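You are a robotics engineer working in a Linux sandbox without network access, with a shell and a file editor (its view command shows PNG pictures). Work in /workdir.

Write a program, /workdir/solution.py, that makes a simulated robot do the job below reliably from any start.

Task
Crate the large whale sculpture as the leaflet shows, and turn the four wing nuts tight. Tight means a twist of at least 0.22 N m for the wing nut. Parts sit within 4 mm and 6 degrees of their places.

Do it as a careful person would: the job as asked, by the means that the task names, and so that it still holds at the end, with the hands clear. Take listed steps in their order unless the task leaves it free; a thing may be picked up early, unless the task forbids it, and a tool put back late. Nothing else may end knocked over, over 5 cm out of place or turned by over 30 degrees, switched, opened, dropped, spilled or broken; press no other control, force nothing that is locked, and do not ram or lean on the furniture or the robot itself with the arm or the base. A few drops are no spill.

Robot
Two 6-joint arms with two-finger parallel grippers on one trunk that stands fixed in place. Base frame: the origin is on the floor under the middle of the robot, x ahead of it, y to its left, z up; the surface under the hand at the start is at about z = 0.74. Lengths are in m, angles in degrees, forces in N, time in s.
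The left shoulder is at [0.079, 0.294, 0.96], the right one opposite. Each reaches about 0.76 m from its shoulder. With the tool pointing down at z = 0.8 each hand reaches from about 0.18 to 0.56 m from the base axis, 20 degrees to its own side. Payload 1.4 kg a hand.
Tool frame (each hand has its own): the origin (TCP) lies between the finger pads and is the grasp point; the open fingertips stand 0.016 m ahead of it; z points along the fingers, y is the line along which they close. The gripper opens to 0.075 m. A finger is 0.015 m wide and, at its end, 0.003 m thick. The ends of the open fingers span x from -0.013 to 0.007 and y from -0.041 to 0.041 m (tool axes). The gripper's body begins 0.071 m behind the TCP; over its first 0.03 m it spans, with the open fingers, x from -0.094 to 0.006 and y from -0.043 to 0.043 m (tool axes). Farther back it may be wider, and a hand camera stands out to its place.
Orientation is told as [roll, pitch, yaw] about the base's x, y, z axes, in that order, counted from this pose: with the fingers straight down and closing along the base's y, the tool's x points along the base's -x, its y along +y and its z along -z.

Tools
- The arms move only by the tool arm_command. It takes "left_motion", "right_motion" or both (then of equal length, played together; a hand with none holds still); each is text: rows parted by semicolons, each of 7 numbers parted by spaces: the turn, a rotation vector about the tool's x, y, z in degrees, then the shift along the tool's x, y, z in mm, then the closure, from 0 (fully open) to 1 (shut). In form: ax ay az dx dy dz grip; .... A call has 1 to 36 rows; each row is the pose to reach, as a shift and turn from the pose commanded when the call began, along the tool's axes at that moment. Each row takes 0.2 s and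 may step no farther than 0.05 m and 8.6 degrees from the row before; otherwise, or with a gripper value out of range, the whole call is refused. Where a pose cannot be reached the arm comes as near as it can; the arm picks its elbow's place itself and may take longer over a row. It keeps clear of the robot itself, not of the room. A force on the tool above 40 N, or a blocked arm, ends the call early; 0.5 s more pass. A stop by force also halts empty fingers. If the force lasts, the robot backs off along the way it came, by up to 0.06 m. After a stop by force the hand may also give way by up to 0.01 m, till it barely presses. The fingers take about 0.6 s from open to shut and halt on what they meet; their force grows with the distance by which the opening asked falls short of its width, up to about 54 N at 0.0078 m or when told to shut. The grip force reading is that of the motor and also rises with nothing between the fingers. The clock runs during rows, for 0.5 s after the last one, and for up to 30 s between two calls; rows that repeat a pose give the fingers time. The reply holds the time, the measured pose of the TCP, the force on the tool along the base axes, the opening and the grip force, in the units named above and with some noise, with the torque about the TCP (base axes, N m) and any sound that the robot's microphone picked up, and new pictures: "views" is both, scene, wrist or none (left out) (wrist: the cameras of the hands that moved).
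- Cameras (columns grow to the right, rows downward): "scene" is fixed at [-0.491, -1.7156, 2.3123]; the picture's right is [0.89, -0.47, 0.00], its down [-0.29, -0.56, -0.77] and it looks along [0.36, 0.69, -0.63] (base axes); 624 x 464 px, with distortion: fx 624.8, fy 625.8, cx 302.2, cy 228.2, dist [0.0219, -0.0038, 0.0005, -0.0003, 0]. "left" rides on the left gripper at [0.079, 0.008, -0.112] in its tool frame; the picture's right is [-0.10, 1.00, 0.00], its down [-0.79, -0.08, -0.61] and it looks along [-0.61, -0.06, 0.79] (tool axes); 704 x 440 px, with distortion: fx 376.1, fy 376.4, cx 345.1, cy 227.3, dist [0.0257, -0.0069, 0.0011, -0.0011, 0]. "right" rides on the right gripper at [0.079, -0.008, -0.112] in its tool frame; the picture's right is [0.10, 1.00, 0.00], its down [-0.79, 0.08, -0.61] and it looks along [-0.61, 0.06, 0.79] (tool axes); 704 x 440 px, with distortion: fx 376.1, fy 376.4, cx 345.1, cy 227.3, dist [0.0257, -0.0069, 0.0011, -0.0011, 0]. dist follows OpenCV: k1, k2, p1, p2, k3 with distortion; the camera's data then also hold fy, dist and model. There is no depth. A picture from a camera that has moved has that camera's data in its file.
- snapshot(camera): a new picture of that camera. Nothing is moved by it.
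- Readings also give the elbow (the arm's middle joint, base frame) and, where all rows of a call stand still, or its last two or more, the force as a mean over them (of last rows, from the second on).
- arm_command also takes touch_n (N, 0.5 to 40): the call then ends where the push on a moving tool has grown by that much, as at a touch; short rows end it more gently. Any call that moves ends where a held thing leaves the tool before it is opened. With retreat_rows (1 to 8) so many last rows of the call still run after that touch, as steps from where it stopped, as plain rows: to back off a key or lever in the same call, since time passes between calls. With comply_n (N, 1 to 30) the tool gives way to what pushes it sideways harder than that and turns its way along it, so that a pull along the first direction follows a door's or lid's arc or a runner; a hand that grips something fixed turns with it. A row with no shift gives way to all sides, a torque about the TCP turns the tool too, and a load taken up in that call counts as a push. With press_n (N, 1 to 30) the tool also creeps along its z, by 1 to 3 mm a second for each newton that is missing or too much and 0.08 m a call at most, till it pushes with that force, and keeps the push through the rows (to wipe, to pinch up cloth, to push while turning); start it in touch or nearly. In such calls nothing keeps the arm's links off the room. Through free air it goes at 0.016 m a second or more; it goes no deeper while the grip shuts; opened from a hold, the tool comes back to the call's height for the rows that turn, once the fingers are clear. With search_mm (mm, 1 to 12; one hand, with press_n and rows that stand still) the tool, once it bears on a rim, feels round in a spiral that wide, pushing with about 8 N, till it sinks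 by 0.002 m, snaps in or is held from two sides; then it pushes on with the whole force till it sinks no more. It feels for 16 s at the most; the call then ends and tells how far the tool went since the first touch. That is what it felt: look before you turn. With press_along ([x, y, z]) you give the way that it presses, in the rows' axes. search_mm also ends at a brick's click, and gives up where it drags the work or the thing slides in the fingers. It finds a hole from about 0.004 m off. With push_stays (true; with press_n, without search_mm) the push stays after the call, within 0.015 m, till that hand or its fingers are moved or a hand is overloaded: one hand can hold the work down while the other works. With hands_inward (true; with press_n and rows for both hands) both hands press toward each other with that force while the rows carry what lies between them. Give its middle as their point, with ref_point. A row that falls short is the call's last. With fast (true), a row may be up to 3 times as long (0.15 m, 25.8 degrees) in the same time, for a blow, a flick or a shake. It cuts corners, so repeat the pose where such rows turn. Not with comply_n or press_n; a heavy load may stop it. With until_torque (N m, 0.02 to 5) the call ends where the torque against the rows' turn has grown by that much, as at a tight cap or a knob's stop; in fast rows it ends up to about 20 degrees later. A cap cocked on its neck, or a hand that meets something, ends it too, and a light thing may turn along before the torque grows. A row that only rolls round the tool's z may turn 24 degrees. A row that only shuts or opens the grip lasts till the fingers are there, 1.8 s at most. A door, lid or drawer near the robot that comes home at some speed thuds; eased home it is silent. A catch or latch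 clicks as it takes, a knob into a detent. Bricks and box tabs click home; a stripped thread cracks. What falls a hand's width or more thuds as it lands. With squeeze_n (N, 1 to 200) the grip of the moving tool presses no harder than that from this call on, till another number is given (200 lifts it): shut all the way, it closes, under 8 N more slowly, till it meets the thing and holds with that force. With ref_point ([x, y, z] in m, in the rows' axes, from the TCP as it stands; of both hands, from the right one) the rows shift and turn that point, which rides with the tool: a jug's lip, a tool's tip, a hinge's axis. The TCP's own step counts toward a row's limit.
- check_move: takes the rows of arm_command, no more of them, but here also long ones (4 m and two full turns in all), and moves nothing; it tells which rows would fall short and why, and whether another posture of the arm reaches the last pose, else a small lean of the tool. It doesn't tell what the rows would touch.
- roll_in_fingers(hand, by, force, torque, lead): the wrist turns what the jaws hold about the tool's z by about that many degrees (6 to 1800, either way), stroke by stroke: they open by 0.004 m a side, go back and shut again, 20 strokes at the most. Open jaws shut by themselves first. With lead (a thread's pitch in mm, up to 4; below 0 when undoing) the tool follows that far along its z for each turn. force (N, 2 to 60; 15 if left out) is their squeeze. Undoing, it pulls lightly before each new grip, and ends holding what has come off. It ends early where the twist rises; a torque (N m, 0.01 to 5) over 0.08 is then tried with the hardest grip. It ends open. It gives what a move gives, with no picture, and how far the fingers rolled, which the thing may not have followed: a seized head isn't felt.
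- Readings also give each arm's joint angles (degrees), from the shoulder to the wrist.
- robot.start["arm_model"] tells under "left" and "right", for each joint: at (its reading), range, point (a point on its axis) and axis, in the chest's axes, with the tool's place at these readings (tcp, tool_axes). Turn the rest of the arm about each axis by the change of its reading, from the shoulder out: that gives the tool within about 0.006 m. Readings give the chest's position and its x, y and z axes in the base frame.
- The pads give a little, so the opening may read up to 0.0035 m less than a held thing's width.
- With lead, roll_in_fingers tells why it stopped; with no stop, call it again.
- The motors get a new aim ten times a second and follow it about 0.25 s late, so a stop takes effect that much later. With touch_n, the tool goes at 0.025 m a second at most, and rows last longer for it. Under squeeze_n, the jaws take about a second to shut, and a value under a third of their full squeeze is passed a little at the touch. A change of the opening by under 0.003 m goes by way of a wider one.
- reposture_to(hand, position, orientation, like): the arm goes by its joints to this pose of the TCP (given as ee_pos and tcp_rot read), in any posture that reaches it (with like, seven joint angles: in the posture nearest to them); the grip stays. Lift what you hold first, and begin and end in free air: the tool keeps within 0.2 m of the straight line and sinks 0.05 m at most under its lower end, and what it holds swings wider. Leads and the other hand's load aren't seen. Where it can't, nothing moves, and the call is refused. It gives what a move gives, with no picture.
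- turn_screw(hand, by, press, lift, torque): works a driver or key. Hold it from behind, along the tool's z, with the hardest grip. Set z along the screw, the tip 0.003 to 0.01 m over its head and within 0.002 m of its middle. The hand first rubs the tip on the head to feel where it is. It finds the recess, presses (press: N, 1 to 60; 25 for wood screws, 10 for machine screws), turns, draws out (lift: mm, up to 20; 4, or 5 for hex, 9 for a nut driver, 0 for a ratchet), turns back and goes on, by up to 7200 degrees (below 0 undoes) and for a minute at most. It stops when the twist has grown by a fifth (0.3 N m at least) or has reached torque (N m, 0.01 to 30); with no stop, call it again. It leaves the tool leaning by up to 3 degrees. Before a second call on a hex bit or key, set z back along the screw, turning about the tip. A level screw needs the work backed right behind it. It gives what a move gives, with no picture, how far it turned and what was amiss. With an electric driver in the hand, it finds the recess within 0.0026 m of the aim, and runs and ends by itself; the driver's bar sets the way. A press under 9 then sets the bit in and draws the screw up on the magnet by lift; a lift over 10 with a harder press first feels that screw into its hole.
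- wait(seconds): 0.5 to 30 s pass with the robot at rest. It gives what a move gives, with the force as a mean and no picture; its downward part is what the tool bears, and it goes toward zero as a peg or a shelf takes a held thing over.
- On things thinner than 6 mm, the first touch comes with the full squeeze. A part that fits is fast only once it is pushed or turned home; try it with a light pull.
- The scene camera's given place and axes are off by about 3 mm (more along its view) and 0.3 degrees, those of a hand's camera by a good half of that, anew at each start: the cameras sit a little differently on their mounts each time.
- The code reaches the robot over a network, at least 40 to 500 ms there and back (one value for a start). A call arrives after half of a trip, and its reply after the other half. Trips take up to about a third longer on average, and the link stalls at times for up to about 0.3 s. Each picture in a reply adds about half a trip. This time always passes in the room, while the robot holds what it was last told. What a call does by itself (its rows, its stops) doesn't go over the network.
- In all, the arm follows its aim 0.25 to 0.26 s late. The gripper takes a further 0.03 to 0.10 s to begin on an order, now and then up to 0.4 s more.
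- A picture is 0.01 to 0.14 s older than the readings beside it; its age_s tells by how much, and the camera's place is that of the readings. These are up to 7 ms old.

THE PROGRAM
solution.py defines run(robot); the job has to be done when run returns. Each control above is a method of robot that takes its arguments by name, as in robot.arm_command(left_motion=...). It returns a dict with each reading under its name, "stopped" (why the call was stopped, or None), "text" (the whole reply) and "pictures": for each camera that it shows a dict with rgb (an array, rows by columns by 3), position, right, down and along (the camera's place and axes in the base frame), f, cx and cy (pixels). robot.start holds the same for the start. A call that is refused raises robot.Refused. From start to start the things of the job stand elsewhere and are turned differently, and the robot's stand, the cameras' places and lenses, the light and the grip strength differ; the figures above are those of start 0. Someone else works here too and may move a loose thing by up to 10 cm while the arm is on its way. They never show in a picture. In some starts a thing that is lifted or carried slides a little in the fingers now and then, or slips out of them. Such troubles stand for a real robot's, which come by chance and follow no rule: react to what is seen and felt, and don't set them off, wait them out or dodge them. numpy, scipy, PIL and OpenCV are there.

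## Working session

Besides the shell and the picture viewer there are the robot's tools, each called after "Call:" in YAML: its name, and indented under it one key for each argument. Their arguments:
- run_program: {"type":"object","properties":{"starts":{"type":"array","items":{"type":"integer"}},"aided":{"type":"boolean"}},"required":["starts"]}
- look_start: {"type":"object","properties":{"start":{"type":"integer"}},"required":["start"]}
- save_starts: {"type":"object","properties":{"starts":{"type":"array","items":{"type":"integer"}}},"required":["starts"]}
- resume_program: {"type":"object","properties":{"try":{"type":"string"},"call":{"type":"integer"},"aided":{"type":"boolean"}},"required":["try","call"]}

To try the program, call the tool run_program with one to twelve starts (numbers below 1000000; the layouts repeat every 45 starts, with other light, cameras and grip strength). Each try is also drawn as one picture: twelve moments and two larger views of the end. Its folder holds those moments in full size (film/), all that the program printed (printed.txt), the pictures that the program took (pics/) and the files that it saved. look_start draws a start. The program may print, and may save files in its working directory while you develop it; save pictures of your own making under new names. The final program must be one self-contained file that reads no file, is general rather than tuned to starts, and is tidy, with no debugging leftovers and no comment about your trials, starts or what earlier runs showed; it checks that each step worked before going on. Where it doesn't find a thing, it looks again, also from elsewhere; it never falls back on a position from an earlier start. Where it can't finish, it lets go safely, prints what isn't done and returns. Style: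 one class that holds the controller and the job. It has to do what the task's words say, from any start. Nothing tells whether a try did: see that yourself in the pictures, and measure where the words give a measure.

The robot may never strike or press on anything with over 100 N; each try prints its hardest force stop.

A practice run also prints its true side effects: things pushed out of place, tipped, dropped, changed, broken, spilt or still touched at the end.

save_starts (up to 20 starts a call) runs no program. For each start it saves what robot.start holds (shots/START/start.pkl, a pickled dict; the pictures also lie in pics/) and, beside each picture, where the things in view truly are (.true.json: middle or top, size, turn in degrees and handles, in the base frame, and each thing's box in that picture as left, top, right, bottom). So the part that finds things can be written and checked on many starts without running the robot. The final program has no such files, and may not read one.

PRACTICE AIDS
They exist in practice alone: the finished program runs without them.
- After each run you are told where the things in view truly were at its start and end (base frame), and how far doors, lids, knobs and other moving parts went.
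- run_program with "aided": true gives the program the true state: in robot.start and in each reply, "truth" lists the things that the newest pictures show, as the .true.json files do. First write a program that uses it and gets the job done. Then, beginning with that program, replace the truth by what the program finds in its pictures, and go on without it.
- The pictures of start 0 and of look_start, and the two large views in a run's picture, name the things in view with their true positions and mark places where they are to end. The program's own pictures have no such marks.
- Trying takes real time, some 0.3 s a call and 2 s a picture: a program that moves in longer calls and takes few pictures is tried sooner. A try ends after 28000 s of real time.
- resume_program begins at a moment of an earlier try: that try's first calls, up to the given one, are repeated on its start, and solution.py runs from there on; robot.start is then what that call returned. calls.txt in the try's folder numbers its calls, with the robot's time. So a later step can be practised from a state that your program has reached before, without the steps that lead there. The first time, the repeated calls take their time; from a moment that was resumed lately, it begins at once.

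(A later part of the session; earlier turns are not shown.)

View /workdir/tmp/a.png

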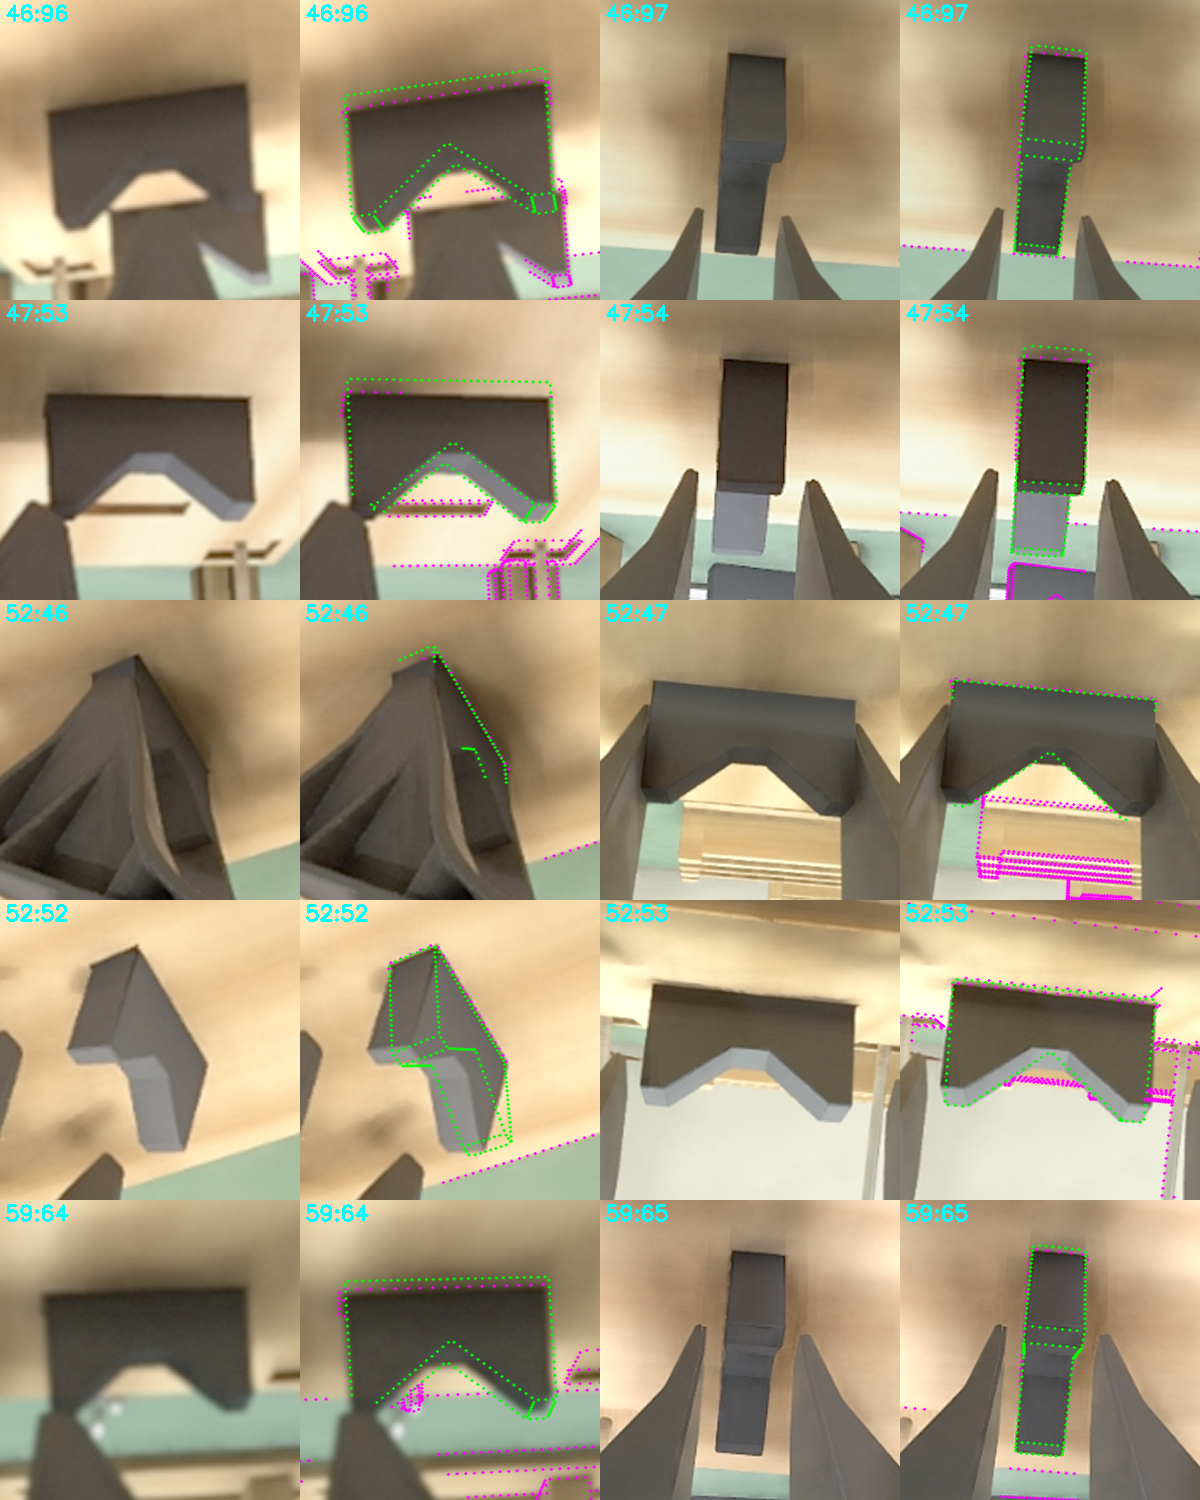

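```bash
cd /workdir && ls && wc -l src/*.py && cat src/a_head.py src/b_geom.py src/c_shape.py src/d_parts.py
```

```text
__pycache__
ba.py
build.py
calfit.py
dev.py
ed.py
explib.py
harness.py
kin.py
old
pics
replay.py
runs
shots
show.py
sim.py
solution.py
src
start0
t_a.py
t_b.py
t_c.py
t_d.py
t_d2.py
t_f.py
t_l.py
t_log.py
t_m.py
t_n.py
t_n2.py
t_q.py
t_r.py
t_s.py
t_st.py
t_st2.py
t_sync.py
t_w.py
t_w2.py
t_x.py
t_y.py
t_z.py
tmp
tools_lay.py
tools_sheet.py
zoom.py
    19 src/a_head.py
   104 src/b_geom.py
   149 src/c_shape.py
   197 src/d_parts.py
   167 src/e_view.py
   166 src/f_arm.py
   699 src/g_job.py
   186 src/h_plan.py
   299 src/i_carry.py
   112 src/j_nuts.py
    83 src/k_run.py
  2181 total
"""Crates the large whale sculpture: cradles, whale, posts, two rounds of slats, lid and four wing nuts.

All poses are 4 x 4 matrices in the crate's frame, whose origin is the middle of the base's top face. The arms' readings
are some degrees off, so one Kalman filter estimates their errors together with the poses of the things, from the edges
of each thing's model fitted to the hand cameras' pictures.
"""
from types import SimpleNamespace as Record

import cv2
import numpy as np
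from scipy.optimize import linear_sum_assignment
from scipy.spatial import ConvexHull
from scipy.spatial.distance import cdist
from scipy.spatial.transform import Rotation

MM = 0.001
DEG = np.pi / 180
EX, EY, EZ = np.eye(3)
CUBE = np.array([(x, y, z) for x in (-1, 1) for y in (-1, 1) for z in (-1, 1)])


# ---------------------------------------------------------------- rigid poses

def among(item, items):
    return any(item is other for other in items)


def unit(v):
    v = np.asarray(v, float)
    return v / np.maximum(np.linalg.norm(v, axis=-1, keepdims=True), 1e-12)


def norm(v):
    return np.linalg.norm(v, axis=-1)


def wrap(angle, period=2 * np.pi):
    return (angle + period / 2) % period - period / 2


def turn(vector):
    vector = np.asarray(vector, float)
    return cv2.Rodrigues(vector)[0] if vector.ndim == 1 else Rotation.from_rotvec(vector).as_matrix()


def rotvec(R):
    return Rotation.from_matrix(R).as_rotvec()


def pose(p=(0, 0, 0), R=np.eye(3)):
    p = np.asarray(p, float)
    T = np.zeros(np.broadcast_shapes(p.shape[:-1], R.shape[:-2]) + (4, 4))
    T[..., :3, :3], T[..., :3, 3], T[..., 3, 3] = R, p, 1
    return T


def flat(x, y, z, yaw=0.0):
    """An upright pose from millimetres and degrees."""
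    return pose(np.array([x, y, z]) * MM, turn(EZ * yaw * DEG))


def inv(T):
    R = np.swapaxes(T[..., :3, :3], -1, -2)
    return pose(-(R @ T[..., :3, 3:])[..., 0], R)


def apply(T, points):
    points = np.asarray(points, float)
    if points.ndim == 1:
        return T[..., :3, :3] @ points + T[..., :3, 3]
    return points @ np.swapaxes(T[..., :3, :3], -1, -2) + T[..., None, :3, 3]


def shifted(T, d):
    return pose(T[..., :3, 3] + d, T[..., :3, :3])


def swung(T, vector, point):
    """T turned by a rotation vector about a point."""
    return pose(point, turn(vector)) @ shifted(T, -np.asarray(point))


def nudge(T, d):
    """T moved by d = (shift, rotation vector) in its own axes."""
    return T @ pose(d[..., :3], turn(d[..., 3:]))


def offset(A, B):
    """The d for which nudge(A, d) is B."""
    D = inv(A) @ B
    return np.concatenate([D[..., :3, 3], rotvec(D[..., :3, :3])], -1)


def adjoint(T):
    """Takes a small nudge in the axes of T to the same motion in the axes that T is given in."""
    A = np.zeros((6, 6))
    A[:3, :3] = A[3:, 3:] = T[:3, :3]
    A[:3, 3:] = np.cross(T[:3, 3], T[:3, :3].T).T
    return A


def yaw_of(T):
    return np.arctan2(T[..., 1, 0], T[..., 0, 0])


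def spread(shift_mm, turn_deg, axes=np.eye(3)):
    """Covariance of a nudge from its standard deviations along the columns of axes."""
    A = np.kron(np.eye(2), axes) * np.r_[np.ones(3) * shift_mm * MM, np.ones(3) * turn_deg * DEG]
    return A @ A.T


def grid(area, pitch, level):
    """Points on a level that fill the area between two corners."""
    return np.stack(np.meshgrid(*[np.arange(a, b, pitch) for a, b in np.transpose(area)], [level]), -1).reshape(-1, 3)


def varied(poses, costs, count):
    """The indices of the cheapest poses that differ well from one another."""
    costs, chosen = costs.copy(), []
    while len(chosen) < count and np.isfinite(costs.min()):
        chosen.append(costs.argmin())
        costs[norm(offset(poses[chosen[-1]], poses) / np.repeat([0.02, 14 * DEG], 3)) < 1] = np.inf
    return chosen


# ---------------------------------------------------------------- shapes: edges to see and convex solids to avoid

def rectangle(w, h, x=0.0, y=0.0):
    return np.array([(-w, -h), (w, -h), (w, h), (-w, h)]) / 2 + (x, y)


def circle(radius, x=0.0, y=0.0, n=12):
    a = np.arange(n) * 2 * np.pi / n
    return np.c_[np.cos(a), np.sin(a)] * radius * (1 + 0.66 * (1 / np.cos(np.pi / n) - 1)) + (x, y)


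def edge(a, b, n1, n2):
    """A straight edge, in millimetres, between faces with the normals n1 and n2."""
    return [("edge", np.array([a, b, unit(n1), unit(n2)], float))]


def rim(outline, z, up=1, hollow=False):
    """The edges round a level face, or round a hole in it; the outline runs anticlockwise."""
    return [piece for a, b in zip(outline, np.roll(outline, -1, 0))
            for piece in edge((*a, z), (*b, z), EZ * up, EZ * up if hollow else (b[1] - a[1], a[0] - b[0], 0))]


def prism(outline, z0, z1, bevel=0.0):
    outline = np.asarray(outline, float)
    along = unit(np.roll(outline, -1, 0) - outline)
    sides = np.c_[along[:, 1], -along[:, 0], np.zeros(len(along))]
    pieces = rim(outline, z0 + bevel, -1) + rim(outline, z1 - bevel)
    for k, p in enumerate(outline):
        if np.cross(sides[k - 1], sides[k])[2] > 0.55:
            pieces += edge((*p, z0 + 1), (*p, z1 - 1), sides[k - 1], sides[k])
    return pieces


def pocket(outline, depth):
    floor = []
    for a, b in zip(outline, np.roll(outline, -1, 0)):
        wall = unit([a[1] - b[1], b[0] - a[0], 0]) - 0.45 * EZ
        floor += edge((*a, -depth), (*b, -depth), wall, wall)
    return rim(outline, 0, hollow=True) + floor


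def tube(*stations):
    """A round body through stations (x, y, z, radius); its outline depends on the view."""
    return [("tube", np.array([a, b], float)) for a, b in zip(stations, stations[1:])]


def solid(corners):
    return [("solid", np.array(corners, float))]


def block(outline, z0, z1):
    return solid([(*p, z) for p in outline for z in (z0, z1)])


def moved(pieces, T):
    result = []
    for kind, data in pieces:
        data, places = data.copy(), 2 if kind == "edge" else len(data)
        data[:, :3] = data[:, :3] @ T[:3, :3].T
        data[:places, :3] += T[:3, 3] / MM
        result.append((kind, data))
    return result


def stood_up(pieces):
    """Pieces drawn in the xy plane, turned into the xz plane."""
    return moved(pieces, pose(R=turn(EX * np.pi / 2)))


def make_shape(pieces, pitch, wide=1.0):
    """Samples the pieces every pitch millimetres into arrays in metres; its tubes are so much wider along y."""
    edges, tubes, planes, corners = [np.zeros((0, 12))], [np.zeros((0, 9))], [], []
    for kind, data in pieces:
        if kind == "solid":
            planes.append(np.unique(ConvexHull(data * MM).equations.round(6), axis=0))
            corners.append(data * MM)
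            continue
        step = data[1] - data[0]
        n = max(1, round(norm(step) / pitch))
        line = (data[0] + np.outer((np.arange(n) + 0.5) / n, step)) * MM
        if kind == "edge":
            edges.append(np.c_[line, np.tile(np.r_[unit(step), data[2], data[3]], (n, 1))])
        else:
            tubes += [np.c_[line, np.tile(np.r_[unit(step[:3]), step[3] / norm(step[:3]), side], (n, 1))]
                      for side in (1, -1)]
    most = max(len(p) for p in planes)
    low, high = np.vstack(corners).min(0), np.vstack(corners).max(0)
    shape = Record(edges=np.vstack(edges), tubes=np.vstack(tubes), corners=corners, middle=(low + high) / 2,
                   half=(high - low) / 2, pitch=pitch, stretch=np.array([1, wide, 1]),
                   planes=np.array([p[np.arange(most) % len(p)] for p in planes]))
    trial = np.random.default_rng(0).uniform(low, high, (1500, 3))
    shape.core = trial[distance(shape, trial) < -1.2 * MM][:24]
    return shape


def outline(shape, eye, every=1):
    """Points and tangents of the shape's edges, and which of them face each eye; all in the shape's frame."""
    E, U, eye = shape.edges[::every], shape.tubes[::every | 1], eye[..., None, :]
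    ray = unit(eye - E[:, :3])
    facing = np.maximum((ray * E[:, 6:9]).sum(-1), (ray * E[:, 9:12]).sum(-1)) > 0.08
    points, tangents = np.broadcast_to(E[:, :3], ray.shape), np.broadcast_to(E[:, 3:6], ray.shape)
    if not len(U):
        return points, tangents, facing
    ray = unit(eye / shape.stretch - U[:, :3])
    across = U[:, 4:7] - ray * (ray * U[:, 4:7]).sum(-1, keepdims=True)
    lean = np.clip(U[:, 7] / np.maximum(norm(across), 0.02), -1, 1)[..., None]
    normal = U[:, 8:] * np.sqrt(1 - lean ** 2) * np.cross(ray, unit(across)) - lean * unit(across)
    return (np.concatenate([points, (U[:, :3] + U[:, 3:4] * normal) * shape.stretch], -2),
            np.concatenate([tangents, np.cross(ray, normal) * shape.stretch], -2),
            np.concatenate([facing, np.abs(lean[..., 0]) < 1], -1))


def distance(shape, points):
    """A lower bound of each point's distance from the shape, below zero inside it."""
    planes = shape.planes.reshape(-1, 4).astype(np.float32)
    heights = planes[:, :3] @ points.reshape(-1, 3).T.astype(np.float32) + planes[:, 3:]
    return heights.reshape(*shape.planes.shape[:2], -1).max(1).min(0).reshape(points.shape[:-1])


def gaps_to(scenery, middles, radii, most):
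    """The gap, up to most, between each ball and the nearest of some [(shape, pose)]."""
    points, radii = np.ascontiguousarray(middles.reshape(-1, 3).T), np.broadcast_to(radii, middles.shape[:-1]).ravel()
    gaps, low, high = np.full(len(radii), most), (points - radii).min(1), (points + radii).max(1)
    for shape, T in scenery:
        middle, half = apply(T, shape.middle), np.abs(T[:3, :3]) @ shape.half + most
        if (middle + half > low).all() and (middle - half < high).all():
            local = T[:3, :3].T @ (points - middle[:, None])
            near = np.flatnonzero((np.abs(local) - shape.half[:, None]).max(0) - radii < gaps)
            if len(near):
                gaps[near] = np.minimum(gaps[near], distance(shape, local[:, near].T + shape.middle) - radii[near])
    return gaps.reshape(middles.shape[:-1])


def hidden(shape, eye, points):
    """Which points lie behind the shape; all in the shape's frame."""
    length = norm(points - eye)
    rays = (points - eye) / length[:, None]
    depth, radius = rays @ (shape.middle - eye), norm(shape.half)
    near = np.flatnonzero((np.sum((shape.middle - eye) ** 2) - depth ** 2 < radius ** 2) & (depth - radius < length))
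    result = np.zeros(len(points), bool)
    if len(near):
        slope = np.tensordot(rays[near], shape.planes[..., :3], (1, 2)) + 1e-12
        t = -(shape.planes[..., :3] @ eye + shape.planes[..., 3] + 0.4 * MM) / slope
        enter = np.maximum(np.where(slope < 0, t, -np.inf).max(2), 0)
        leave = np.minimum(np.where(slope > 0, t, np.inf).min(2), length[near, None])
        result[near] = (enter < leave).any(1)
    return result


# ---------------------------------------------------------------- the kit (millimetres)

TABLE = -25.7
RODS = [(x, y) for x in (63, -63) for y in (118, -118)]
ROD_TOP = 111.5
SLOTS = (22.0, -64.0)
SUNK = -4.8                 # the floor of the slots and sockets
POST_TOP = SUNK + 95
LID_TOP = POST_TOP + 9.5
RACK_FLOOR = 6.0
NUT_TRAVEL = (106.9, 100.7)  # the height of a nut's foot where the thread starts, and on the lid
PITCH = 1.0


def base_shape():
    plate = rectangle(168, 278)
    pieces = prism(plate, -11, 0) + block(plate, TABLE, SUNK - 1) + block(rectangle(206, 290), TABLE, -14)
    for x, y in RODS:
        pieces += pocket(rectangle(29.2, 29.2, x, y), -SUNK) + block(circle(2.7, x, y, 6), SUNK, ROD_TOP)
        pieces += tube((x, y, 0, 2.8), (x, y, 85, 2.8)) + tube((x, y, 88, 2.95), (x, y, 109, 2.95))
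        pieces += rim(circle(2.2, x, y, 6), ROD_TOP, hollow=True)
    for y in SLOTS:
        pieces += pocket(rectangle(59, 17.2, 0, y), -SUNK)
    return make_shape(pieces, 3.5)


def post_shape():
    """Its grooves face +x and +y."""
    a, g, d = 14, 4.5, 7.5
    section = [(-a, -a), (a, -a), (a, -g), (d, -g), (d, g), (a, g), (a, a), (g, a), (g, d), (-g, d), (-g, a), (-a, a)]
    pieces = prism(section, 0, 95, 1.0) + rim(circle(3.5), 95, 1, True) + rim(circle(3.5), 0, -1, True)
    for x0, y0, x1, y1 in ((-a, -a, d, d), (0, -a, a, -g), (-a, 0, -g, a), (g, g, a, a)):
        pieces += block([(x0, y0), (x1, y0), (x1, y1), (x0, y1)], 0.5, 94.5)
    return make_shape(pieces, 2.5)


def cradle_shape():
    pieces = prism([(-28.7, 0.3), (28.7, 0.3), (28.7, 35.3), (22.6, 35.3), (0, 17.6), (-22.6, 35.3), (-28.7, 35.3)], -7.8, 7.8)
    for s in (1, -1):
        pieces += block([(-s, 0), (29 * s, 0), (29 * s, 35.5), (22.6 * s, 35.5), (-s, 17)], -8, 8)
    return make_shape(stood_up(pieces), 2.0)


def slat_pieces(length):
    a, e = length / 2, length / 2 - 13.8
    half = [(e, 4.5), (e, 0.3), (a, 0.3), (a, 43.7), (e, 43.7), (e, 39.5)]
    pieces = prism(half + [(-x, z) for x, z in half[::-1]], -4, 4) + block(rectangle(length, 35, 0, 22), -4, 4)
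    for s in (1, -1):
        pieces += block(rectangle(a - e, 44, s * (a + e) / 2, 22), -4, 4)
    return stood_up(pieces)


def rack_places():
    return [flat(0, 34 * (k - 1.5), RACK_FLOOR) for k in range(4)]


def rack_shape(length, filled):
    pieces = prism(rectangle(length, 136), 0, 16.5) + block(rectangle(length, 136), 0, 16.2)
    for place in rack_places() if filled else ():
        pieces += moved(slat_pieces(length), place)
    return make_shape(pieces, 4.0)


def lid_shape():
    top, bar = LID_TOP - POST_TOP, rectangle(21.2, 130)
    pieces = prism(rectangle(272, 162), 0, top) + prism(bar, top, 30.5) + block(bar, top, 31)
    pieces += block(rectangle(272, 40), 0, top)
    for s in (1, -1):
        pieces += rim(rectangle(192, 21, 0, 30.5 * s), top, hollow=True)
        pieces += block(rectangle(272, 40, 0, 61 * s), 0, top) + block(rectangle(40, 162, 116 * s), 0, top)
        for r in (1, -1):
            pieces += rim(circle(3.85, 118 * s, 63 * r, 8), top, hollow=True)
    return make_shape(pieces, 4.0)


def nut_shape():
    wing = np.array([(7.6, 2.5), (13.2, 4.8), (17.8, 11), (17.5, 16.3), (14.6, 18.3), (9.3, 16.1), (6.5, 9)])
    pieces = tube((0, 0, 0.5, 7.9), (0, 0, 8.3, 7.8)) + block(circle(7.7, n=10), 0, 8.8) + rim(circle(3.4), 8.8, hollow=True)
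    pieces += rim(circle(7.7, n=16), 8.8) + rim(circle(7.8, n=16), 0, -1) + rim(circle(3.4), 0, -1, True)
    for yaw in (0, 180):
        pieces += moved(stood_up(prism(wing, -1.7, 1.7) + block(wing, -1.8, 1.8)), flat(0, 0, 0, yaw))
    return make_shape(pieces, 1.5)


def whale_shape():
    """Its head points along +x."""
    wide = 1.11
    body = [(-54, 28.8, 3.5), (-44, 24.6, 5.5), (-32, 21.2, 8.5), (-18, 20, 12.2), (0, 20.6, 16.8), (20, 20.1, 19.7),
            (40, 20.2, 19.9), (54, 19, 18.9), (66, 17.7, 14.4), (74, 17.6, 10), (79, 18, 5.8)]
    fins = [[(50.7, 23, 12.1), (43.9, 35.6, 8.2), (33.6, 42.8, 6), (9.2, 51.2, 2.3), (20.2, 36.2, 4.2), (30.5, 22, 12.7)],
            [(-51.8, 5, 28.1), (-62.5, 22.2, 30.3), (-80.6, 38, 33.2), (-76.3, 18.8, 31.7), (-70.5, 0, 31.6)]]
    pieces = tube(*[(x, 0, z, r) for x, z, r in body])
    rings = [[(x, y * wide, z + up) for y, up in circle(0.95 * r, n=10)] for x, z, r in [*body[::2], (83, 18, 2)]]
    for a, b in zip(rings, rings[1:]):
        pieces += solid(a + b)
    for fin in fins:
        for s in (1, -1):
            points = np.array(fin, float) * (1, s, 1)
            pieces += [piece for a, b in zip(points, points[1:]) for piece in edge(a, b, EZ, -EZ)]
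            pieces += solid(np.vstack([points + 0.3 * EZ, points - 0.3 * EZ]))
    return make_shape(pieces, 3.0, wide)


def hold(point, axis, width, cost, depth=5.0):
    """A way to pinch a part: the point lies between the pads, depth ahead of the TCP, and the fingers close along axis."""
    return Record(point=np.array(point, float), axis=unit(axis), width=width, cost=cost, pad=np.array([depth / 4 - 4, 0, depth]))


def make_part(name, shape, colour, holds=(), twins=(), lying=(), period=180, guises=(0,), skews=(), weight=0.0):
    """twins: axes of half turns that leave it the same; lying: turns that bring it to its other ways of resting;
    guises: yaws at which it looks much the same; skews: turns that the closing fingers may give it."""
    corners = np.vstack(shape.corners)
    rests = [pose()] + [pose(-np.r_[(R @ shape.middle)[:2], (corners @ R.T)[:, 2].min()], R)
                        for R in (turn(np.array(v) * DEG) for v in lying)]
    grasps = []
    for h in holds:
        middles, radii = spread_hand(hand_balls(0), (h.width + 3) * MM)
        for y in (h.axis, -h.axis):
            z = turn(np.outer(np.arange(0, 360, 6) * DEG, y)) @ unit(np.cross(y, np.cross(y, EZ)))
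            R = np.stack([np.cross(y, z), np.broadcast_to(y, z.shape), z], -1)
            G = pose((h.point - R @ h.pad) * MM, R)
            grasps += [(T, h.point * MM, h.width * MM, h.cost) for T in G[(distance(shape, apply(G, middles)) > radii).all(1)]]
    grasps, pinches, widths, costs = map(np.array, zip(*grasps)) if grasps else [()] * 4
    return Record(name=name, shape=shape, colour=colour, rests=rests, period=period * DEG, weight=weight,
                  twins=[pose()] + [swung(pose(), unit(axis) * np.pi, shape.middle) for axis in twins],
                  guises=[flat(0, 0, 0, yaw) for yaw in guises], grasps=grasps, pinches=pinches, widths=widths, costs=costs,
                  skews=[np.zeros(3)] + [np.array(skew) * sign * DEG for skew in skews for sign in (1, -1)])


def make_kit():
    kit = Record(base=make_part("base", base_shape(), "wood"))
    kit.cradle = make_part(
        "cradle", cradle_shape(), "grey", twins=[EZ], lying=[(90, 0, 0), (0, 90, 0), (180, 0, 0)],
        skews=[EZ * 12, EZ * 24, EZ * 36],
        holds=[hold((0, 0, 14), EY, 16, 0), hold((0, 0, 24), EX, 58, 0.5), hold((0, 0, 29), EX, 58, 2, 11),
               *[hold((x, 0, 22), EY, 16, 0.4) for x in (17, -17)], *[hold((x, 0, 28), EY, 16, 2, 11) for x in (24, -24)]])
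    kit.whale = make_part(
        "whale", whale_shape(), "red", period=360, weight=1.0, skews=[EZ * 12, EZ * 24],
        holds=[hold((x, 0, 23), turn(EX * roll) @ EY, 44, abs(x - 24) / 20 + 4 * abs(roll))
               for x in (14, 24, 34) for roll in (0, 0.2, -0.2, 0.4, -0.4)])
    kit.post = make_part(
        "post", post_shape(), "wood", period=360, guises=(0, 90, 180, 270), twins=[(1, 1, 0)], lying=[(90, 0, 0)], weight=0.4,
        skews=[EZ * 12, EZ * 24],
        holds=[hold((0, 0, z), axis, 28, abs(z - 47.5) / 80) for z in (12, 30, 47.5, 65, 83) for axis in (EX, EY)])
    kit.racks = {}
    for name, length, along in (("long", 220, (0, 25, -25, 50, -50)), ("short", 110, (0, 12, -12, 24, -24))):
        setattr(kit, name, make_part(
            name + " slat", make_shape(slat_pieces(length), 3.0), "wood", twins=[EZ, EX, EY], lying=[(90, 0, 0)],
            weight=length / 500, holds=[hold((x, 0, z), EY, 8, (x / 35) ** 2) for x in along for z in (30, 14)]))
        kit.racks[name] = [make_part(name + " rack", rack_shape(length, filled), "wood") for filled in (True, False)]
    kit.lid = make_part(
        "lid", lid_shape(), "wood", twins=[EZ], weight=2.0, skews=[EY * 6, EY * 12],
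        holds=[hold((0, y, 23), EX, 21, abs(y) / 10) for y in (0, 12, -12)])
    kit.nut = make_part(
        "nut", nut_shape(), "grey", twins=[EZ], skews=[EZ * 15, EZ * 30],
        holds=[hold((0, 0, 6), EY, 16, 0, 11.5), hold((0, 0, 13), EX, 35.6, 1, 9)])
    return kit


def make_steps(kit):
    """The leaflet's steps, each a list of seats. rise: how far above its seat a part meets the crate;
    drops: from how far above it the part may be left to slide home."""
    def seat(part, x, y, z, yaw, mouth, drops=(0,)):
        return Record(part=part, T=flat(x, y, z, yaw), rise=(mouth - z) * MM, drops=np.array(drops) * MM, thing=None, done=False,
                      slant=(8 if part is kit.whale else 5) * DEG)

    def slats(z):
        drops = (0, 10, 20, 30) if z else (0, 15, 30, 45, 60, 72)
        return ([seat(kit.long, x, 0, z, 90, POST_TOP, drops) for x in (63, -63)]
                + [seat(kit.short, 0, y, z, 0, POST_TOP, drops) for y in (118, -118)])

    return {"cradles": [seat(kit.cradle, 0, y, SUNK, 0, 0) for y in SLOTS],
            "whale": [seat(kit.whale, 0, 0, 15, -90, 32)],
            "posts": [seat(kit.post, x, y, SUNK, yaw, ROD_TOP) for (x, y), yaw in zip(RODS, (180, 90, 270, 0))],
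            "lower slats": slats(0), "upper slats": slats(44),
            "lid": [seat(kit.lid, 0, 0, POST_TOP, 90, ROD_TOP)],
            "wing nuts": [seat(kit.nut, x, y, NUT_TRAVEL[0], 0, ROD_TOP) for x, y in RODS]}


def stand_shape():
    """The robot's own platform, the arms' feet and the mast, in the robot's frame."""
    pieces = block(rectangle(300, 846, 13), 785, 878) + block(circle(60, -60, n=6), 878, 1600)
    for y in (300, -300):
        pieces += block(circle(70, 55, y, 8), 878, 1020)
    return make_shape(pieces, 10.0)


def room_shape():
    """What stands round the work: the wall on the left and the leaflet with the box beside it."""
    leaflet = solid([(x, y, z) for y in (-260, 270) for x, z in ((252, TABLE), (397, 235), (480, TABLE))])
    return make_shape(leaflet + block(rectangle(1500, 100, 0, 650), -300, 900)
                      + block(rectangle(200, 340, 420, 430), TABLE, 90), 10.0)


PLATE_POINTS = np.array([(x, y, 0) for x in (-70, -25, 25, 70) for y in (-125, -80, -25, 45, 90, 125)]) * MM
```

```bash
cd /workdir && cat src/e_view.py src/f_arm.py
```

```text
# ---------------------------------------------------------------- pictures and the fitting of shapes to them

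def make_view(picture):
    """A picture with its lens; T is to hold the camera's pose and free is 0 where the robot is in the way."""
    rgb = np.ascontiguousarray(picture["rgb"])
    free = np.zeros(rgb.shape[:2], np.uint8)
    free[3:-3, 3:-3] = 1
    return Record(f=np.array([picture["f"], picture.get("fy", picture["f"])]), c=np.array([picture["cx"], picture["cy"]]),
                  dist=np.array(picture.get("dist", np.zeros(5)), float), free=free, slopes={}, T=np.eye(4),
                  smooth=cv2.GaussianBlur(rgb.astype(np.float32), (0, 0), 0.7))


def pixels(view, points):
    """Pixels of points given in the camera's frame."""
    z = np.maximum(points[..., 2], 1e-3)
    x, y = np.clip(points[..., 0] / z, -1.6, 1.6), np.clip(points[..., 1] / z, -1.6, 1.6)
    k1, k2, p1, p2, k3 = view.dist
    r2 = x * x + y * y
    k = 1 + r2 * (k1 + r2 * (k2 + r2 * k3))
    return np.stack([x * k + 2 * p1 * x * y + p2 * (r2 + 2 * x * x),
                     y * k + p1 * (r2 + 2 * y * y) + 2 * p2 * x * y], -1) * view.f + view.c


def project(view, points):
    return pixels(view, apply(inv(view.T), points))


def cells(view, uv):
    """Row and column of the nearest pixel, which is on the border for all that lies outside."""
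    h, w = view.free.shape
    return np.clip(uv[..., 1] + 0.5, 0, h - 1).astype(int), np.clip(uv[..., 0] + 0.5, 0, w - 1).astype(int)


def sample(image, uv):
    """The image's values between its pixels; uv has two leading axes."""
    return cv2.remap(image, uv.astype(np.float32), None, cv2.INTER_LINEAR)


def silhouette(view, bodies, grow=0):
    """The mask of the convex hulls of some sets of points."""
    mask = np.zeros_like(view.free)
    for corners in bodies:
        corners = apply(inv(view.T), corners)
        if (corners[:, 2] > 0.015).all():
            cv2.fillConvexPoly(mask, cv2.convexHull(pixels(view, corners).round().astype(np.int32)), 1)
    return cv2.dilate(mask, cv2.getStructuringElement(cv2.MORPH_ELLIPSE, (2 * grow + 1, 2 * grow + 1)))


def visible_edges(view, shape, T, others=()):
    """The points and tangents, in the shape's frame, of the edges that neither it nor others [(shape, pose)] hide."""
    points, tangents, keep = outline(shape, apply(inv(T), view.T[:3, 3]))
    keep = keep & (view.free[cells(view, project(view, apply(T, points)))] > 0)
    points, tangents = points[keep], tangents[keep]
    for other, P in [(shape, T), *others]:
        keep = ~hidden(other, apply(inv(P), view.T[:3, 3]), apply(inv(P) @ T, points))
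        points, tangents = points[keep], tangents[keep]
    return points, tangents


def trace(view, points, tangents, T):
    """Pixels and unit normals in the picture of edge points in the frame T, and how long 1 mm of edge looks."""
    C = inv(view.T) @ T
    uv = pixels(view, apply(C, points))
    along = pixels(view, apply(C, points + tangents * MM)) - uv
    return uv, unit(along[..., ::-1] * (1, -1)), norm(along)


def slope_map(view, blur):
    """Edge strength from 0 to 255 for eight directions, each widened by blur pixels."""
    if blur not in view.slopes:
        image = np.sqrt(view.smooth + 4)
        gx, gy = (cv2.Sobel(image, -1, *d, scale=1 / 8) for d in ((1, 0), (0, 1)))
        xx, xy, yy = (cv2.transform(a * b, np.ones((1, 3))) for a, b in ((gx, gx), (gx, gy), (gy, gy)))
        size = np.sqrt((xx - yy) ** 2 + 4 * xy ** 2) + 1e-9
        strength = 255 * size / (size + 0.04) * view.free
        kernel = cv2.getStructuringElement(cv2.MORPH_ELLIPSE, (2 * blur - 1, 2 * blur - 1))
        maps = []
        for a in np.arange(8) * np.pi / 4:
            match = np.maximum(((xx - yy) * float(np.cos(a)) + 2 * xy * float(np.sin(a))) / size, 0) ** 2
            match = cv2.dilate((match * match * strength).astype(np.uint8), kernel)
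            maps.append(cv2.GaussianBlur(match, (0, 0), 0.3 + 0.6 * blur))
        view.slopes[blur] = np.stack(maps)
    return view.slopes[blur]


def edge_support(view, shape, tries, blur, mask=None, most=120):
    """For each pose in tries, the summed strength of the shape's edges and their number, as parts of all its edges."""
    every = max(1, (len(shape.edges) + len(shape.tubes)) // most)
    mask, strength, number = view.free if mask is None else mask, [], []
    for T in np.array_split(tries, 1 + len(tries) // 1000):
        points, tangents, facing = outline(shape, apply(inv(T), view.T[:3, 3]), every)
        uv, normals, _ = trace(view, points, tangents, T)
        direction = np.round(np.arctan2(normals[..., 1], normals[..., 0]) * 8 / np.pi).astype(int) % 8
        row, column = cells(view, uv)
        seen = facing & (mask[row, column] > 0)
        total = np.maximum(facing.sum(1), 1)
        strength.append((slope_map(view, blur)[direction, row, column] * seen).sum(1) / 255 / total)
        number.append(seen.sum(1) / total)
    return np.concatenate(strength), np.concatenate(number)


def climb(score, T, cov, blurs, count=250):
    """Random search round T, from coarse to fine, for the pose with the best score(tries, blur)."""
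    rng, best = np.random.default_rng(0), 0.0
    for blur in blurs:
        steps = rng.standard_normal((count, 6)) @ np.linalg.cholesky(cov + 1e-14 * np.eye(6)).T
        steps[0] = 0
        scores = score(nudge(T, steps), blur)
        elite = steps[np.argsort(-scores)[:count // 12]]
        T, best, cov = nudge(T, elite[0]), scores.max(), 0.6 * np.cov(elite.T) + 0.12 * cov
    return T, best


def nearest_edges(view, uv, normals, reach):
    """For each pixel, the offset along its normal of the most fitting edge, and that edge's weight."""
    steps = np.arange(-reach - 1.5, reach + 1.6, 0.5)
    line = uv[:, None] + normals[:, None] * steps[:, None]
    side = normals[:, None, ::-1] * (1, -1)
    profile = sum(sample(view.smooth, line + k * side) for k in (-1.2, 0, 1.2)) / 3
    slope = norm(profile[:, 2:] - profile[:, :-2])
    strength = slope[:, 1:-1] * 10 / np.sqrt(profile[:, 2:-2].mean(2) + 10)
    peak = (slope[:, 1:-1] >= slope[:, :-2]) & (slope[:, 1:-1] > slope[:, 2:])
    weight = peak * view.free[cells(view, line[:, 2:-2])] * strength ** 2 / (strength ** 2 + 36)
    best, k = (weight * np.exp(-(steps[2:-2] / reach) ** 2)).argmax(1), np.arange(len(uv))
    a, b, c = slope[k, best], slope[k, best + 1], slope[k, best + 2]
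    return steps[best + 2] + 0.25 * (a - c) / np.minimum(a - 2 * b + c, -1e-6) * peak[k, best], weight[k, best]


def pixel_jacobian(view, points, normals, T):
    """How far the pixels of points in the frame T move along their normals as T is nudged."""
    C = inv(view.T) @ T
    X = apply(C, points)
    g = np.c_[normals * view.f, -(normals * view.f * X[:, :2]).sum(1) / X[:, 2]] / X[:, 2:] @ C[:3, :3]
    return np.c_[g, np.cross(points, g)]


def fit_shape(views, shape, T, cov, others=(), reaches=(5, 3, 2, 2), start=None):
    """Fits the shape's pose to pictures; cov is how far T may be off. share is the part of the edges that was found."""
    prior, now = np.linalg.inv(cov), T if start is None else start
    for reach in reaches:
        matches = []
        for view in views:
            points, tangents = visible_edges(view, shape, now, others)
            if len(points) >= 6:
                uv, normals, length = trace(view, points, tangents, now)
                gap, weight = nearest_edges(view, uv, normals, reach)
                size = np.minimum(length * shape.pitch / 4, 1)
                matches.append((view, points, normals, uv + normals * gap[:, None], weight, size))
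        if not matches:
            return Record(T=T, info=np.zeros((6, 6)), share=0.0, seen=0.0)
        weight, size = (np.concatenate([m[k] for m in matches]) for k in (4, 5))
        for _ in range(4):
            miss = np.concatenate([((found - project(v, apply(now, p))) * n).sum(1) for v, p, n, found, *_ in matches])
            J = np.vstack([pixel_jacobian(v, p, n, now) for v, p, n, *_ in matches])
            w = size * weight / (1 + (miss / (0.3 * reach)) ** 2) ** 2
            info = J.T @ (J * w[:, None])
            now = nudge(now, np.linalg.solve(info + prior, J.T @ (w * miss) - prior @ offset(T, now)))
    good = (np.abs(miss) < 1.2) * np.minimum(weight * 2, 1)
    return Record(T=now, info=info, share=(good * size).sum() / size.sum(), seen=size.sum())


def tints(view):
    """Red and blue against green, as logarithms, and the brightness."""
    image = np.log(cv2.GaussianBlur(view.smooth, (0, 0), 1.0) + 6)
    return image[..., 0] - image[..., 1], image[..., 2] - image[..., 1], image[..., 1]


# ---------------------------------------------------------------- the arms

LIMITS = np.radians([[-142, 167], [-82, 112], [32, 169], [-82, 82], [8, 172], [-115, 115]]).T   # where it follows truly
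FRICTION = np.radians([0.24, 0.55, 0.30, 0.22, 0.25, 0.25])      # how far a moving joint trails its aim
STIFFNESS = np.array([80.0, 80.0, 80.0, 12.0, 10.0, 10.0])       # N m a radian
# An arm's errors, as (expected, standard deviation): each joint's offset, a share that changes from posture to posture,
# its play, its give per N m and its play under weight; then the nudge of the arm's root and that of its tool.
ERRORS = [(np.zeros(6), np.radians([1.0, 1.0, 1.0, 3.0, 3.0, 3.0])),
          (np.zeros(6), np.radians([0.08, 0.08, 0.08, 0.12, 0.12, 0.12])),
          (np.radians([0.11, 0.05, 0.03, 0.03, 0.03, 0.03]), np.radians(np.full(6, 0.04))),
          (np.radians([0.0, 0.04, 0.04, 0.4, 0.3, 0.3]), np.radians([0.001, 0.03, 0.05, 0.15, 0.2, 0.2])),
          (np.radians([0.0, 0.0, 0.0, 0.1, 0.14, 0.05]), np.radians([0.001, 0.001, 0.001, 0.1, 0.06, 0.06])),
          (np.zeros(6), np.r_[np.array([10, 10, 5]) * MM, np.radians([0.3, 0.3, 0.3])]),
          (np.zeros(6), np.r_[np.full(3, 2.5 * MM), np.radians([0.25, 0.25, 0.25])])]
ARM_STATES = 6 * len(ERRORS)
LOCAL, ROOT, TOOL = slice(6, 12), slice(30, 36), slice(36, 42)


def about(axis, angle):
    T = np.zeros(np.shape(angle) + (4, 4))
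    i, j = (axis + 1) % 3, (axis + 2) % 3
    T[..., axis, axis] = T[..., 3, 3] = 1
    T[..., i, i] = T[..., j, j] = np.cos(angle)
    T[..., j, i] = np.sin(angle)
    T[..., i, j] = -T[..., j, i]
    return T


def shoulder(side):
    return np.array([0.06, -0.3 * side, 0.96])


def chain(side, q):
    """The frames after each joint and the tool's, in the robot's frame; side is 1 on the right and -1 on the left."""
    steps = ((shoulder(side), 2, side), ((0.02, 0, 0), 1, 1), ((0, 0, 0.264), 1, 1), ((-0.06, 0, 0.245), 1, 1),
             ((0, 0, 0.074), 0, side), ((0, 0, 0), 1, 1))
    frames = [np.eye(4)]
    for k, (step, axis, sign) in enumerate(steps):
        joint = about(axis, sign * q[..., k])
        joint[..., :3, 3] = step
        frames.append(frames[-1] @ joint)
    return frames[1:] + [frames[-1] @ pose((0.044, 0.1663 * side, 0), np.array([[1, 0, 0], [0, 0, side], [0, -side, 0]]))]


def joint_axes(side, frames):
    """Each joint's point and direction."""
    axes = [sign * F[..., :3, axis] for F, axis, sign in zip(frames, (2, 1, 1, 1, 0, 1), (side, 1, 1, 1, side, 1))]
    return np.stack([F[..., :3, 3] for F in frames[:6]], -2), np.stack(axes, -2)


def jacobian(side, frames):
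    """How the joints nudge the tool, in its own axes."""
    points, axes = joint_axes(side, frames)
    R, p = frames[6][:3, :3], frames[6][:3, 3]
    return np.vstack([(np.cross(axes, p - points) @ R).T, (axes @ R).T])


def joints_for(side, T):
    """The joint angles that put the tool at T; the elbow is straight where T is out of reach."""
    w = apply(T, (-0.044, 0, -0.1663)) - shoulder(side)
    q1 = np.arctan2(w[..., 1], w[..., 0])
    z = (about(2, -q1) @ T)[..., :3, 2]
    q5 = np.arccos(np.clip(side * z[..., 1], -1, 1))
    pitch = wrap(np.arctan2(z[..., 0], z[..., 2]) - np.pi / 2) + np.pi / 2
    out, up = np.hypot(w[..., 0], w[..., 1]) - 0.02 - 0.074 * np.sin(pitch), w[..., 2] - 0.074 * np.cos(pitch)
    upper, fore = 0.264, np.hypot(0.06, 0.245)
    bend = np.arccos(np.clip((out ** 2 + up ** 2 - upper ** 2 - fore ** 2) / (2 * upper * fore), -1, 1))
    q2 = np.arctan2(out, up) - np.arctan2(fore * np.sin(bend), upper + fore * np.cos(bend))
    q3 = bend + np.arctan2(0.06, 0.245)
    x = (about(0, -side * q5) @ about(1, -pitch) @ about(2, -q1) @ T)[..., :3, 0]
    return np.stack([side * q1, q2, q3, pitch - q2 - q3, q5, np.arctan2(-x[..., 2], x[..., 0])], -1)


def within_range(side, q):
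    """The posture within the joints' range that puts the tool nearest to where q puts it."""
    goal, weights = chain(side, q)[6], np.repeat([1 / MM, 5 / DEG], 3)
    q, held = q.copy(), np.zeros(6, bool)
    while (beyond := np.clip(q, *LIMITS) - q).any():
        worst = np.abs(beyond).argmax()
        q[worst], held[worst] = np.clip(q, *LIMITS)[worst], True
        for _ in range(3):
            frames = chain(side, q)
            A = (jacobian(side, frames) * weights[:, None])[:, ~held]
            q[~held] += np.linalg.solve(A.T @ A + 100 * np.eye(A.shape[1]), A.T @ (offset(frames[6], goal) * weights))
    return q


def weight_torques(side, frames, load=0.0):
    """The torque on each joint from the arm's own weight and from a load in newtons."""
    points, axes = joint_axes(side, frames)
    links = (points[..., 1:4, :] + points[..., 2:5, :]) / 2
    places = [*np.moveaxis(links, -2, 0), points[..., 4, :], apply(frames[6], (-0.035, 0, -0.1)), frames[6][..., :3, 3]]
    torques = 0
    for place, newtons, last in zip(places, (12.8, 8.8, 4.4, 3.4, 7.8, load), (1, 2, 3, 4, 5, 5)):
        arm = place[..., None, :] - points
        torques = torques + newtons * (arm[..., 0] * axes[..., 1] - arm[..., 1] * axes[..., 0]) * (np.arange(6) <= last)
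    return torques


def strain(q, margin=2):
    """How awkward a posture is: infinite beyond the joints' range, and growing toward its ends."""
    room = np.minimum(q - LIMITS[0], LIMITS[1] - q) / DEG
    cost = (np.maximum(1 - room / (10, 10, 18, 7, 30, 10), 0) ** 2).sum(-1)
    return np.where(room.min(-1) > margin, cost, np.inf)


def finger_bodies(width):
    """The corners of the convex pieces of the fingers and of the gripper's body, in the tool's frame."""
    pieces = ([(6.5, 16, 0, 3), (-5, 16, 0, 3), (-29, -10, 0.5, 7), (7, -10, 0.5, 7)],
              [(7, -10, 0.5, 7), (-29, -10, 0.5, 7), (-55, -36, 1.5, 17), (-55, -61, 2, 25), (8.5, -61, 2, 25), (8, -51, 2, 25)],
              [(-55, -36, 1.5, 17), (-96, -51, 2, 25), (-96, -61, 2, 25), (-55, -61, 2, 25)])
    bodies = [np.array([(x, s * (width / MM / 2 + y), z) for x, z, *faces in piece for y in faces]) * MM
              for piece in pieces for s in (1, -1)]
    return bodies + [np.array([(x, y, z) for x in (7, -97) for y in (-half, half) for z in levels]) * MM
                     for half, levels in ((43, (-71, -86)), (37, (-61, -71)))]


def fingertip_shape():
    """The outline of the open fingers' ends as the hand's camera sees it."""
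    pieces = block(rectangle(100, 90, -45), -86, -80)
    for s in (1, -1):
        line = np.array([(7, 44.6, -10), (6.5, 40.3, 16.5), (6.5, 37.5, 16), (-4.5, 37.5, 16), (-27, 37.5, -10)]) * (1, s, 1)
        pieces += [piece for a, b in zip(line, line[1:]) for piece in edge(a, b, EX, -EZ)]
    return make_shape(pieces, 1.5)


def tool_turn(heading, tilt, yaw=0.0):
    """The tool's axes when it leans by tilt toward the heading and is rolled by yaw; all in degrees."""
    return turn(EZ * heading * DEG) @ turn(EY * -tilt * DEG) @ turn(EZ * yaw * DEG) * (-1, 1, -1)


def lookouts(side):
    """Postures well above the bench from which to search it."""
    poses = [pose(shoulder(side) + (radius, 0, height), tool_turn(0, tilt, yaw)) for radius in (0.26, 0.34, 0.42, 0.5)
             for height in (0.0, 0.07, 0.14) for tilt in (-12, 4, 20, 35) for yaw in (-70, -35, 0, 35, 70)]
    postures = joints_for(side, np.array(poses))
    postures = postures[strain(postures) < 0.3]
    return np.concatenate([postures + np.eye(6)[0] * heading * DEG for heading in range(-60, 70, 14)])


def hand_balls(side):
    """Balls that cover the hand: middle, radius and the finger (1, -1, or 0 for none) that each moves with."""
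    balls = []
    for z, edge_x, thick in ((14.4, -6.5, 3.2), (9, -11.5, 4), (2, -18, 5), (-7, -26, 6.5), (-19, -38, 11), (-33, -52, 17),
                             (-48, -80, 24)):
        r = thick / 2
        for x in np.linspace(7 - r, edge_x + r, int((7 - edge_x - thick) / max(4.5, 1.4 * r)) + 2):
            balls += [(x, s * r, z, r, s) for s in (1, -1)]
    balls += [(x, y, -73, 15, 0) for x in (-4, -30, -57, -84) for y in (-32, -11, 11, 32)]
    balls += [(-46, 0, z, 34, 0) for z in (-110, -145, -180)] + [(x, -4 * side, -119, 8, 0) for x in (0, 20, 40, 58)]
    return np.array(balls + [(83, -8 * side, -118, 17, 0)]) * (MM, MM, MM, MM, 1)


def spread_hand(balls, width):
    """Middles and radii of the hand's balls at an opening."""
    return balls[:, :3] + np.multiply.outer(width, balls[:, 4:] * EY / 2), balls[:, 3]


def arm_balls(side, frames):
    """Middles and radii of balls that cover the wrist and the forearm."""
    elbow, wrist = frames[2][..., :3, 3], frames[3][..., :3, 3]
    middles = [apply(frames[4], (-0.07, 0.0, 0.0)), frames[4][..., :3, 3]]
    middles += [wrist + (elbow - wrist) * k / 4 for k in range(5)]
    return np.stack(middles, -2), np.array([48, 38, 42, 38, 38, 38, 48]) * MM
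```

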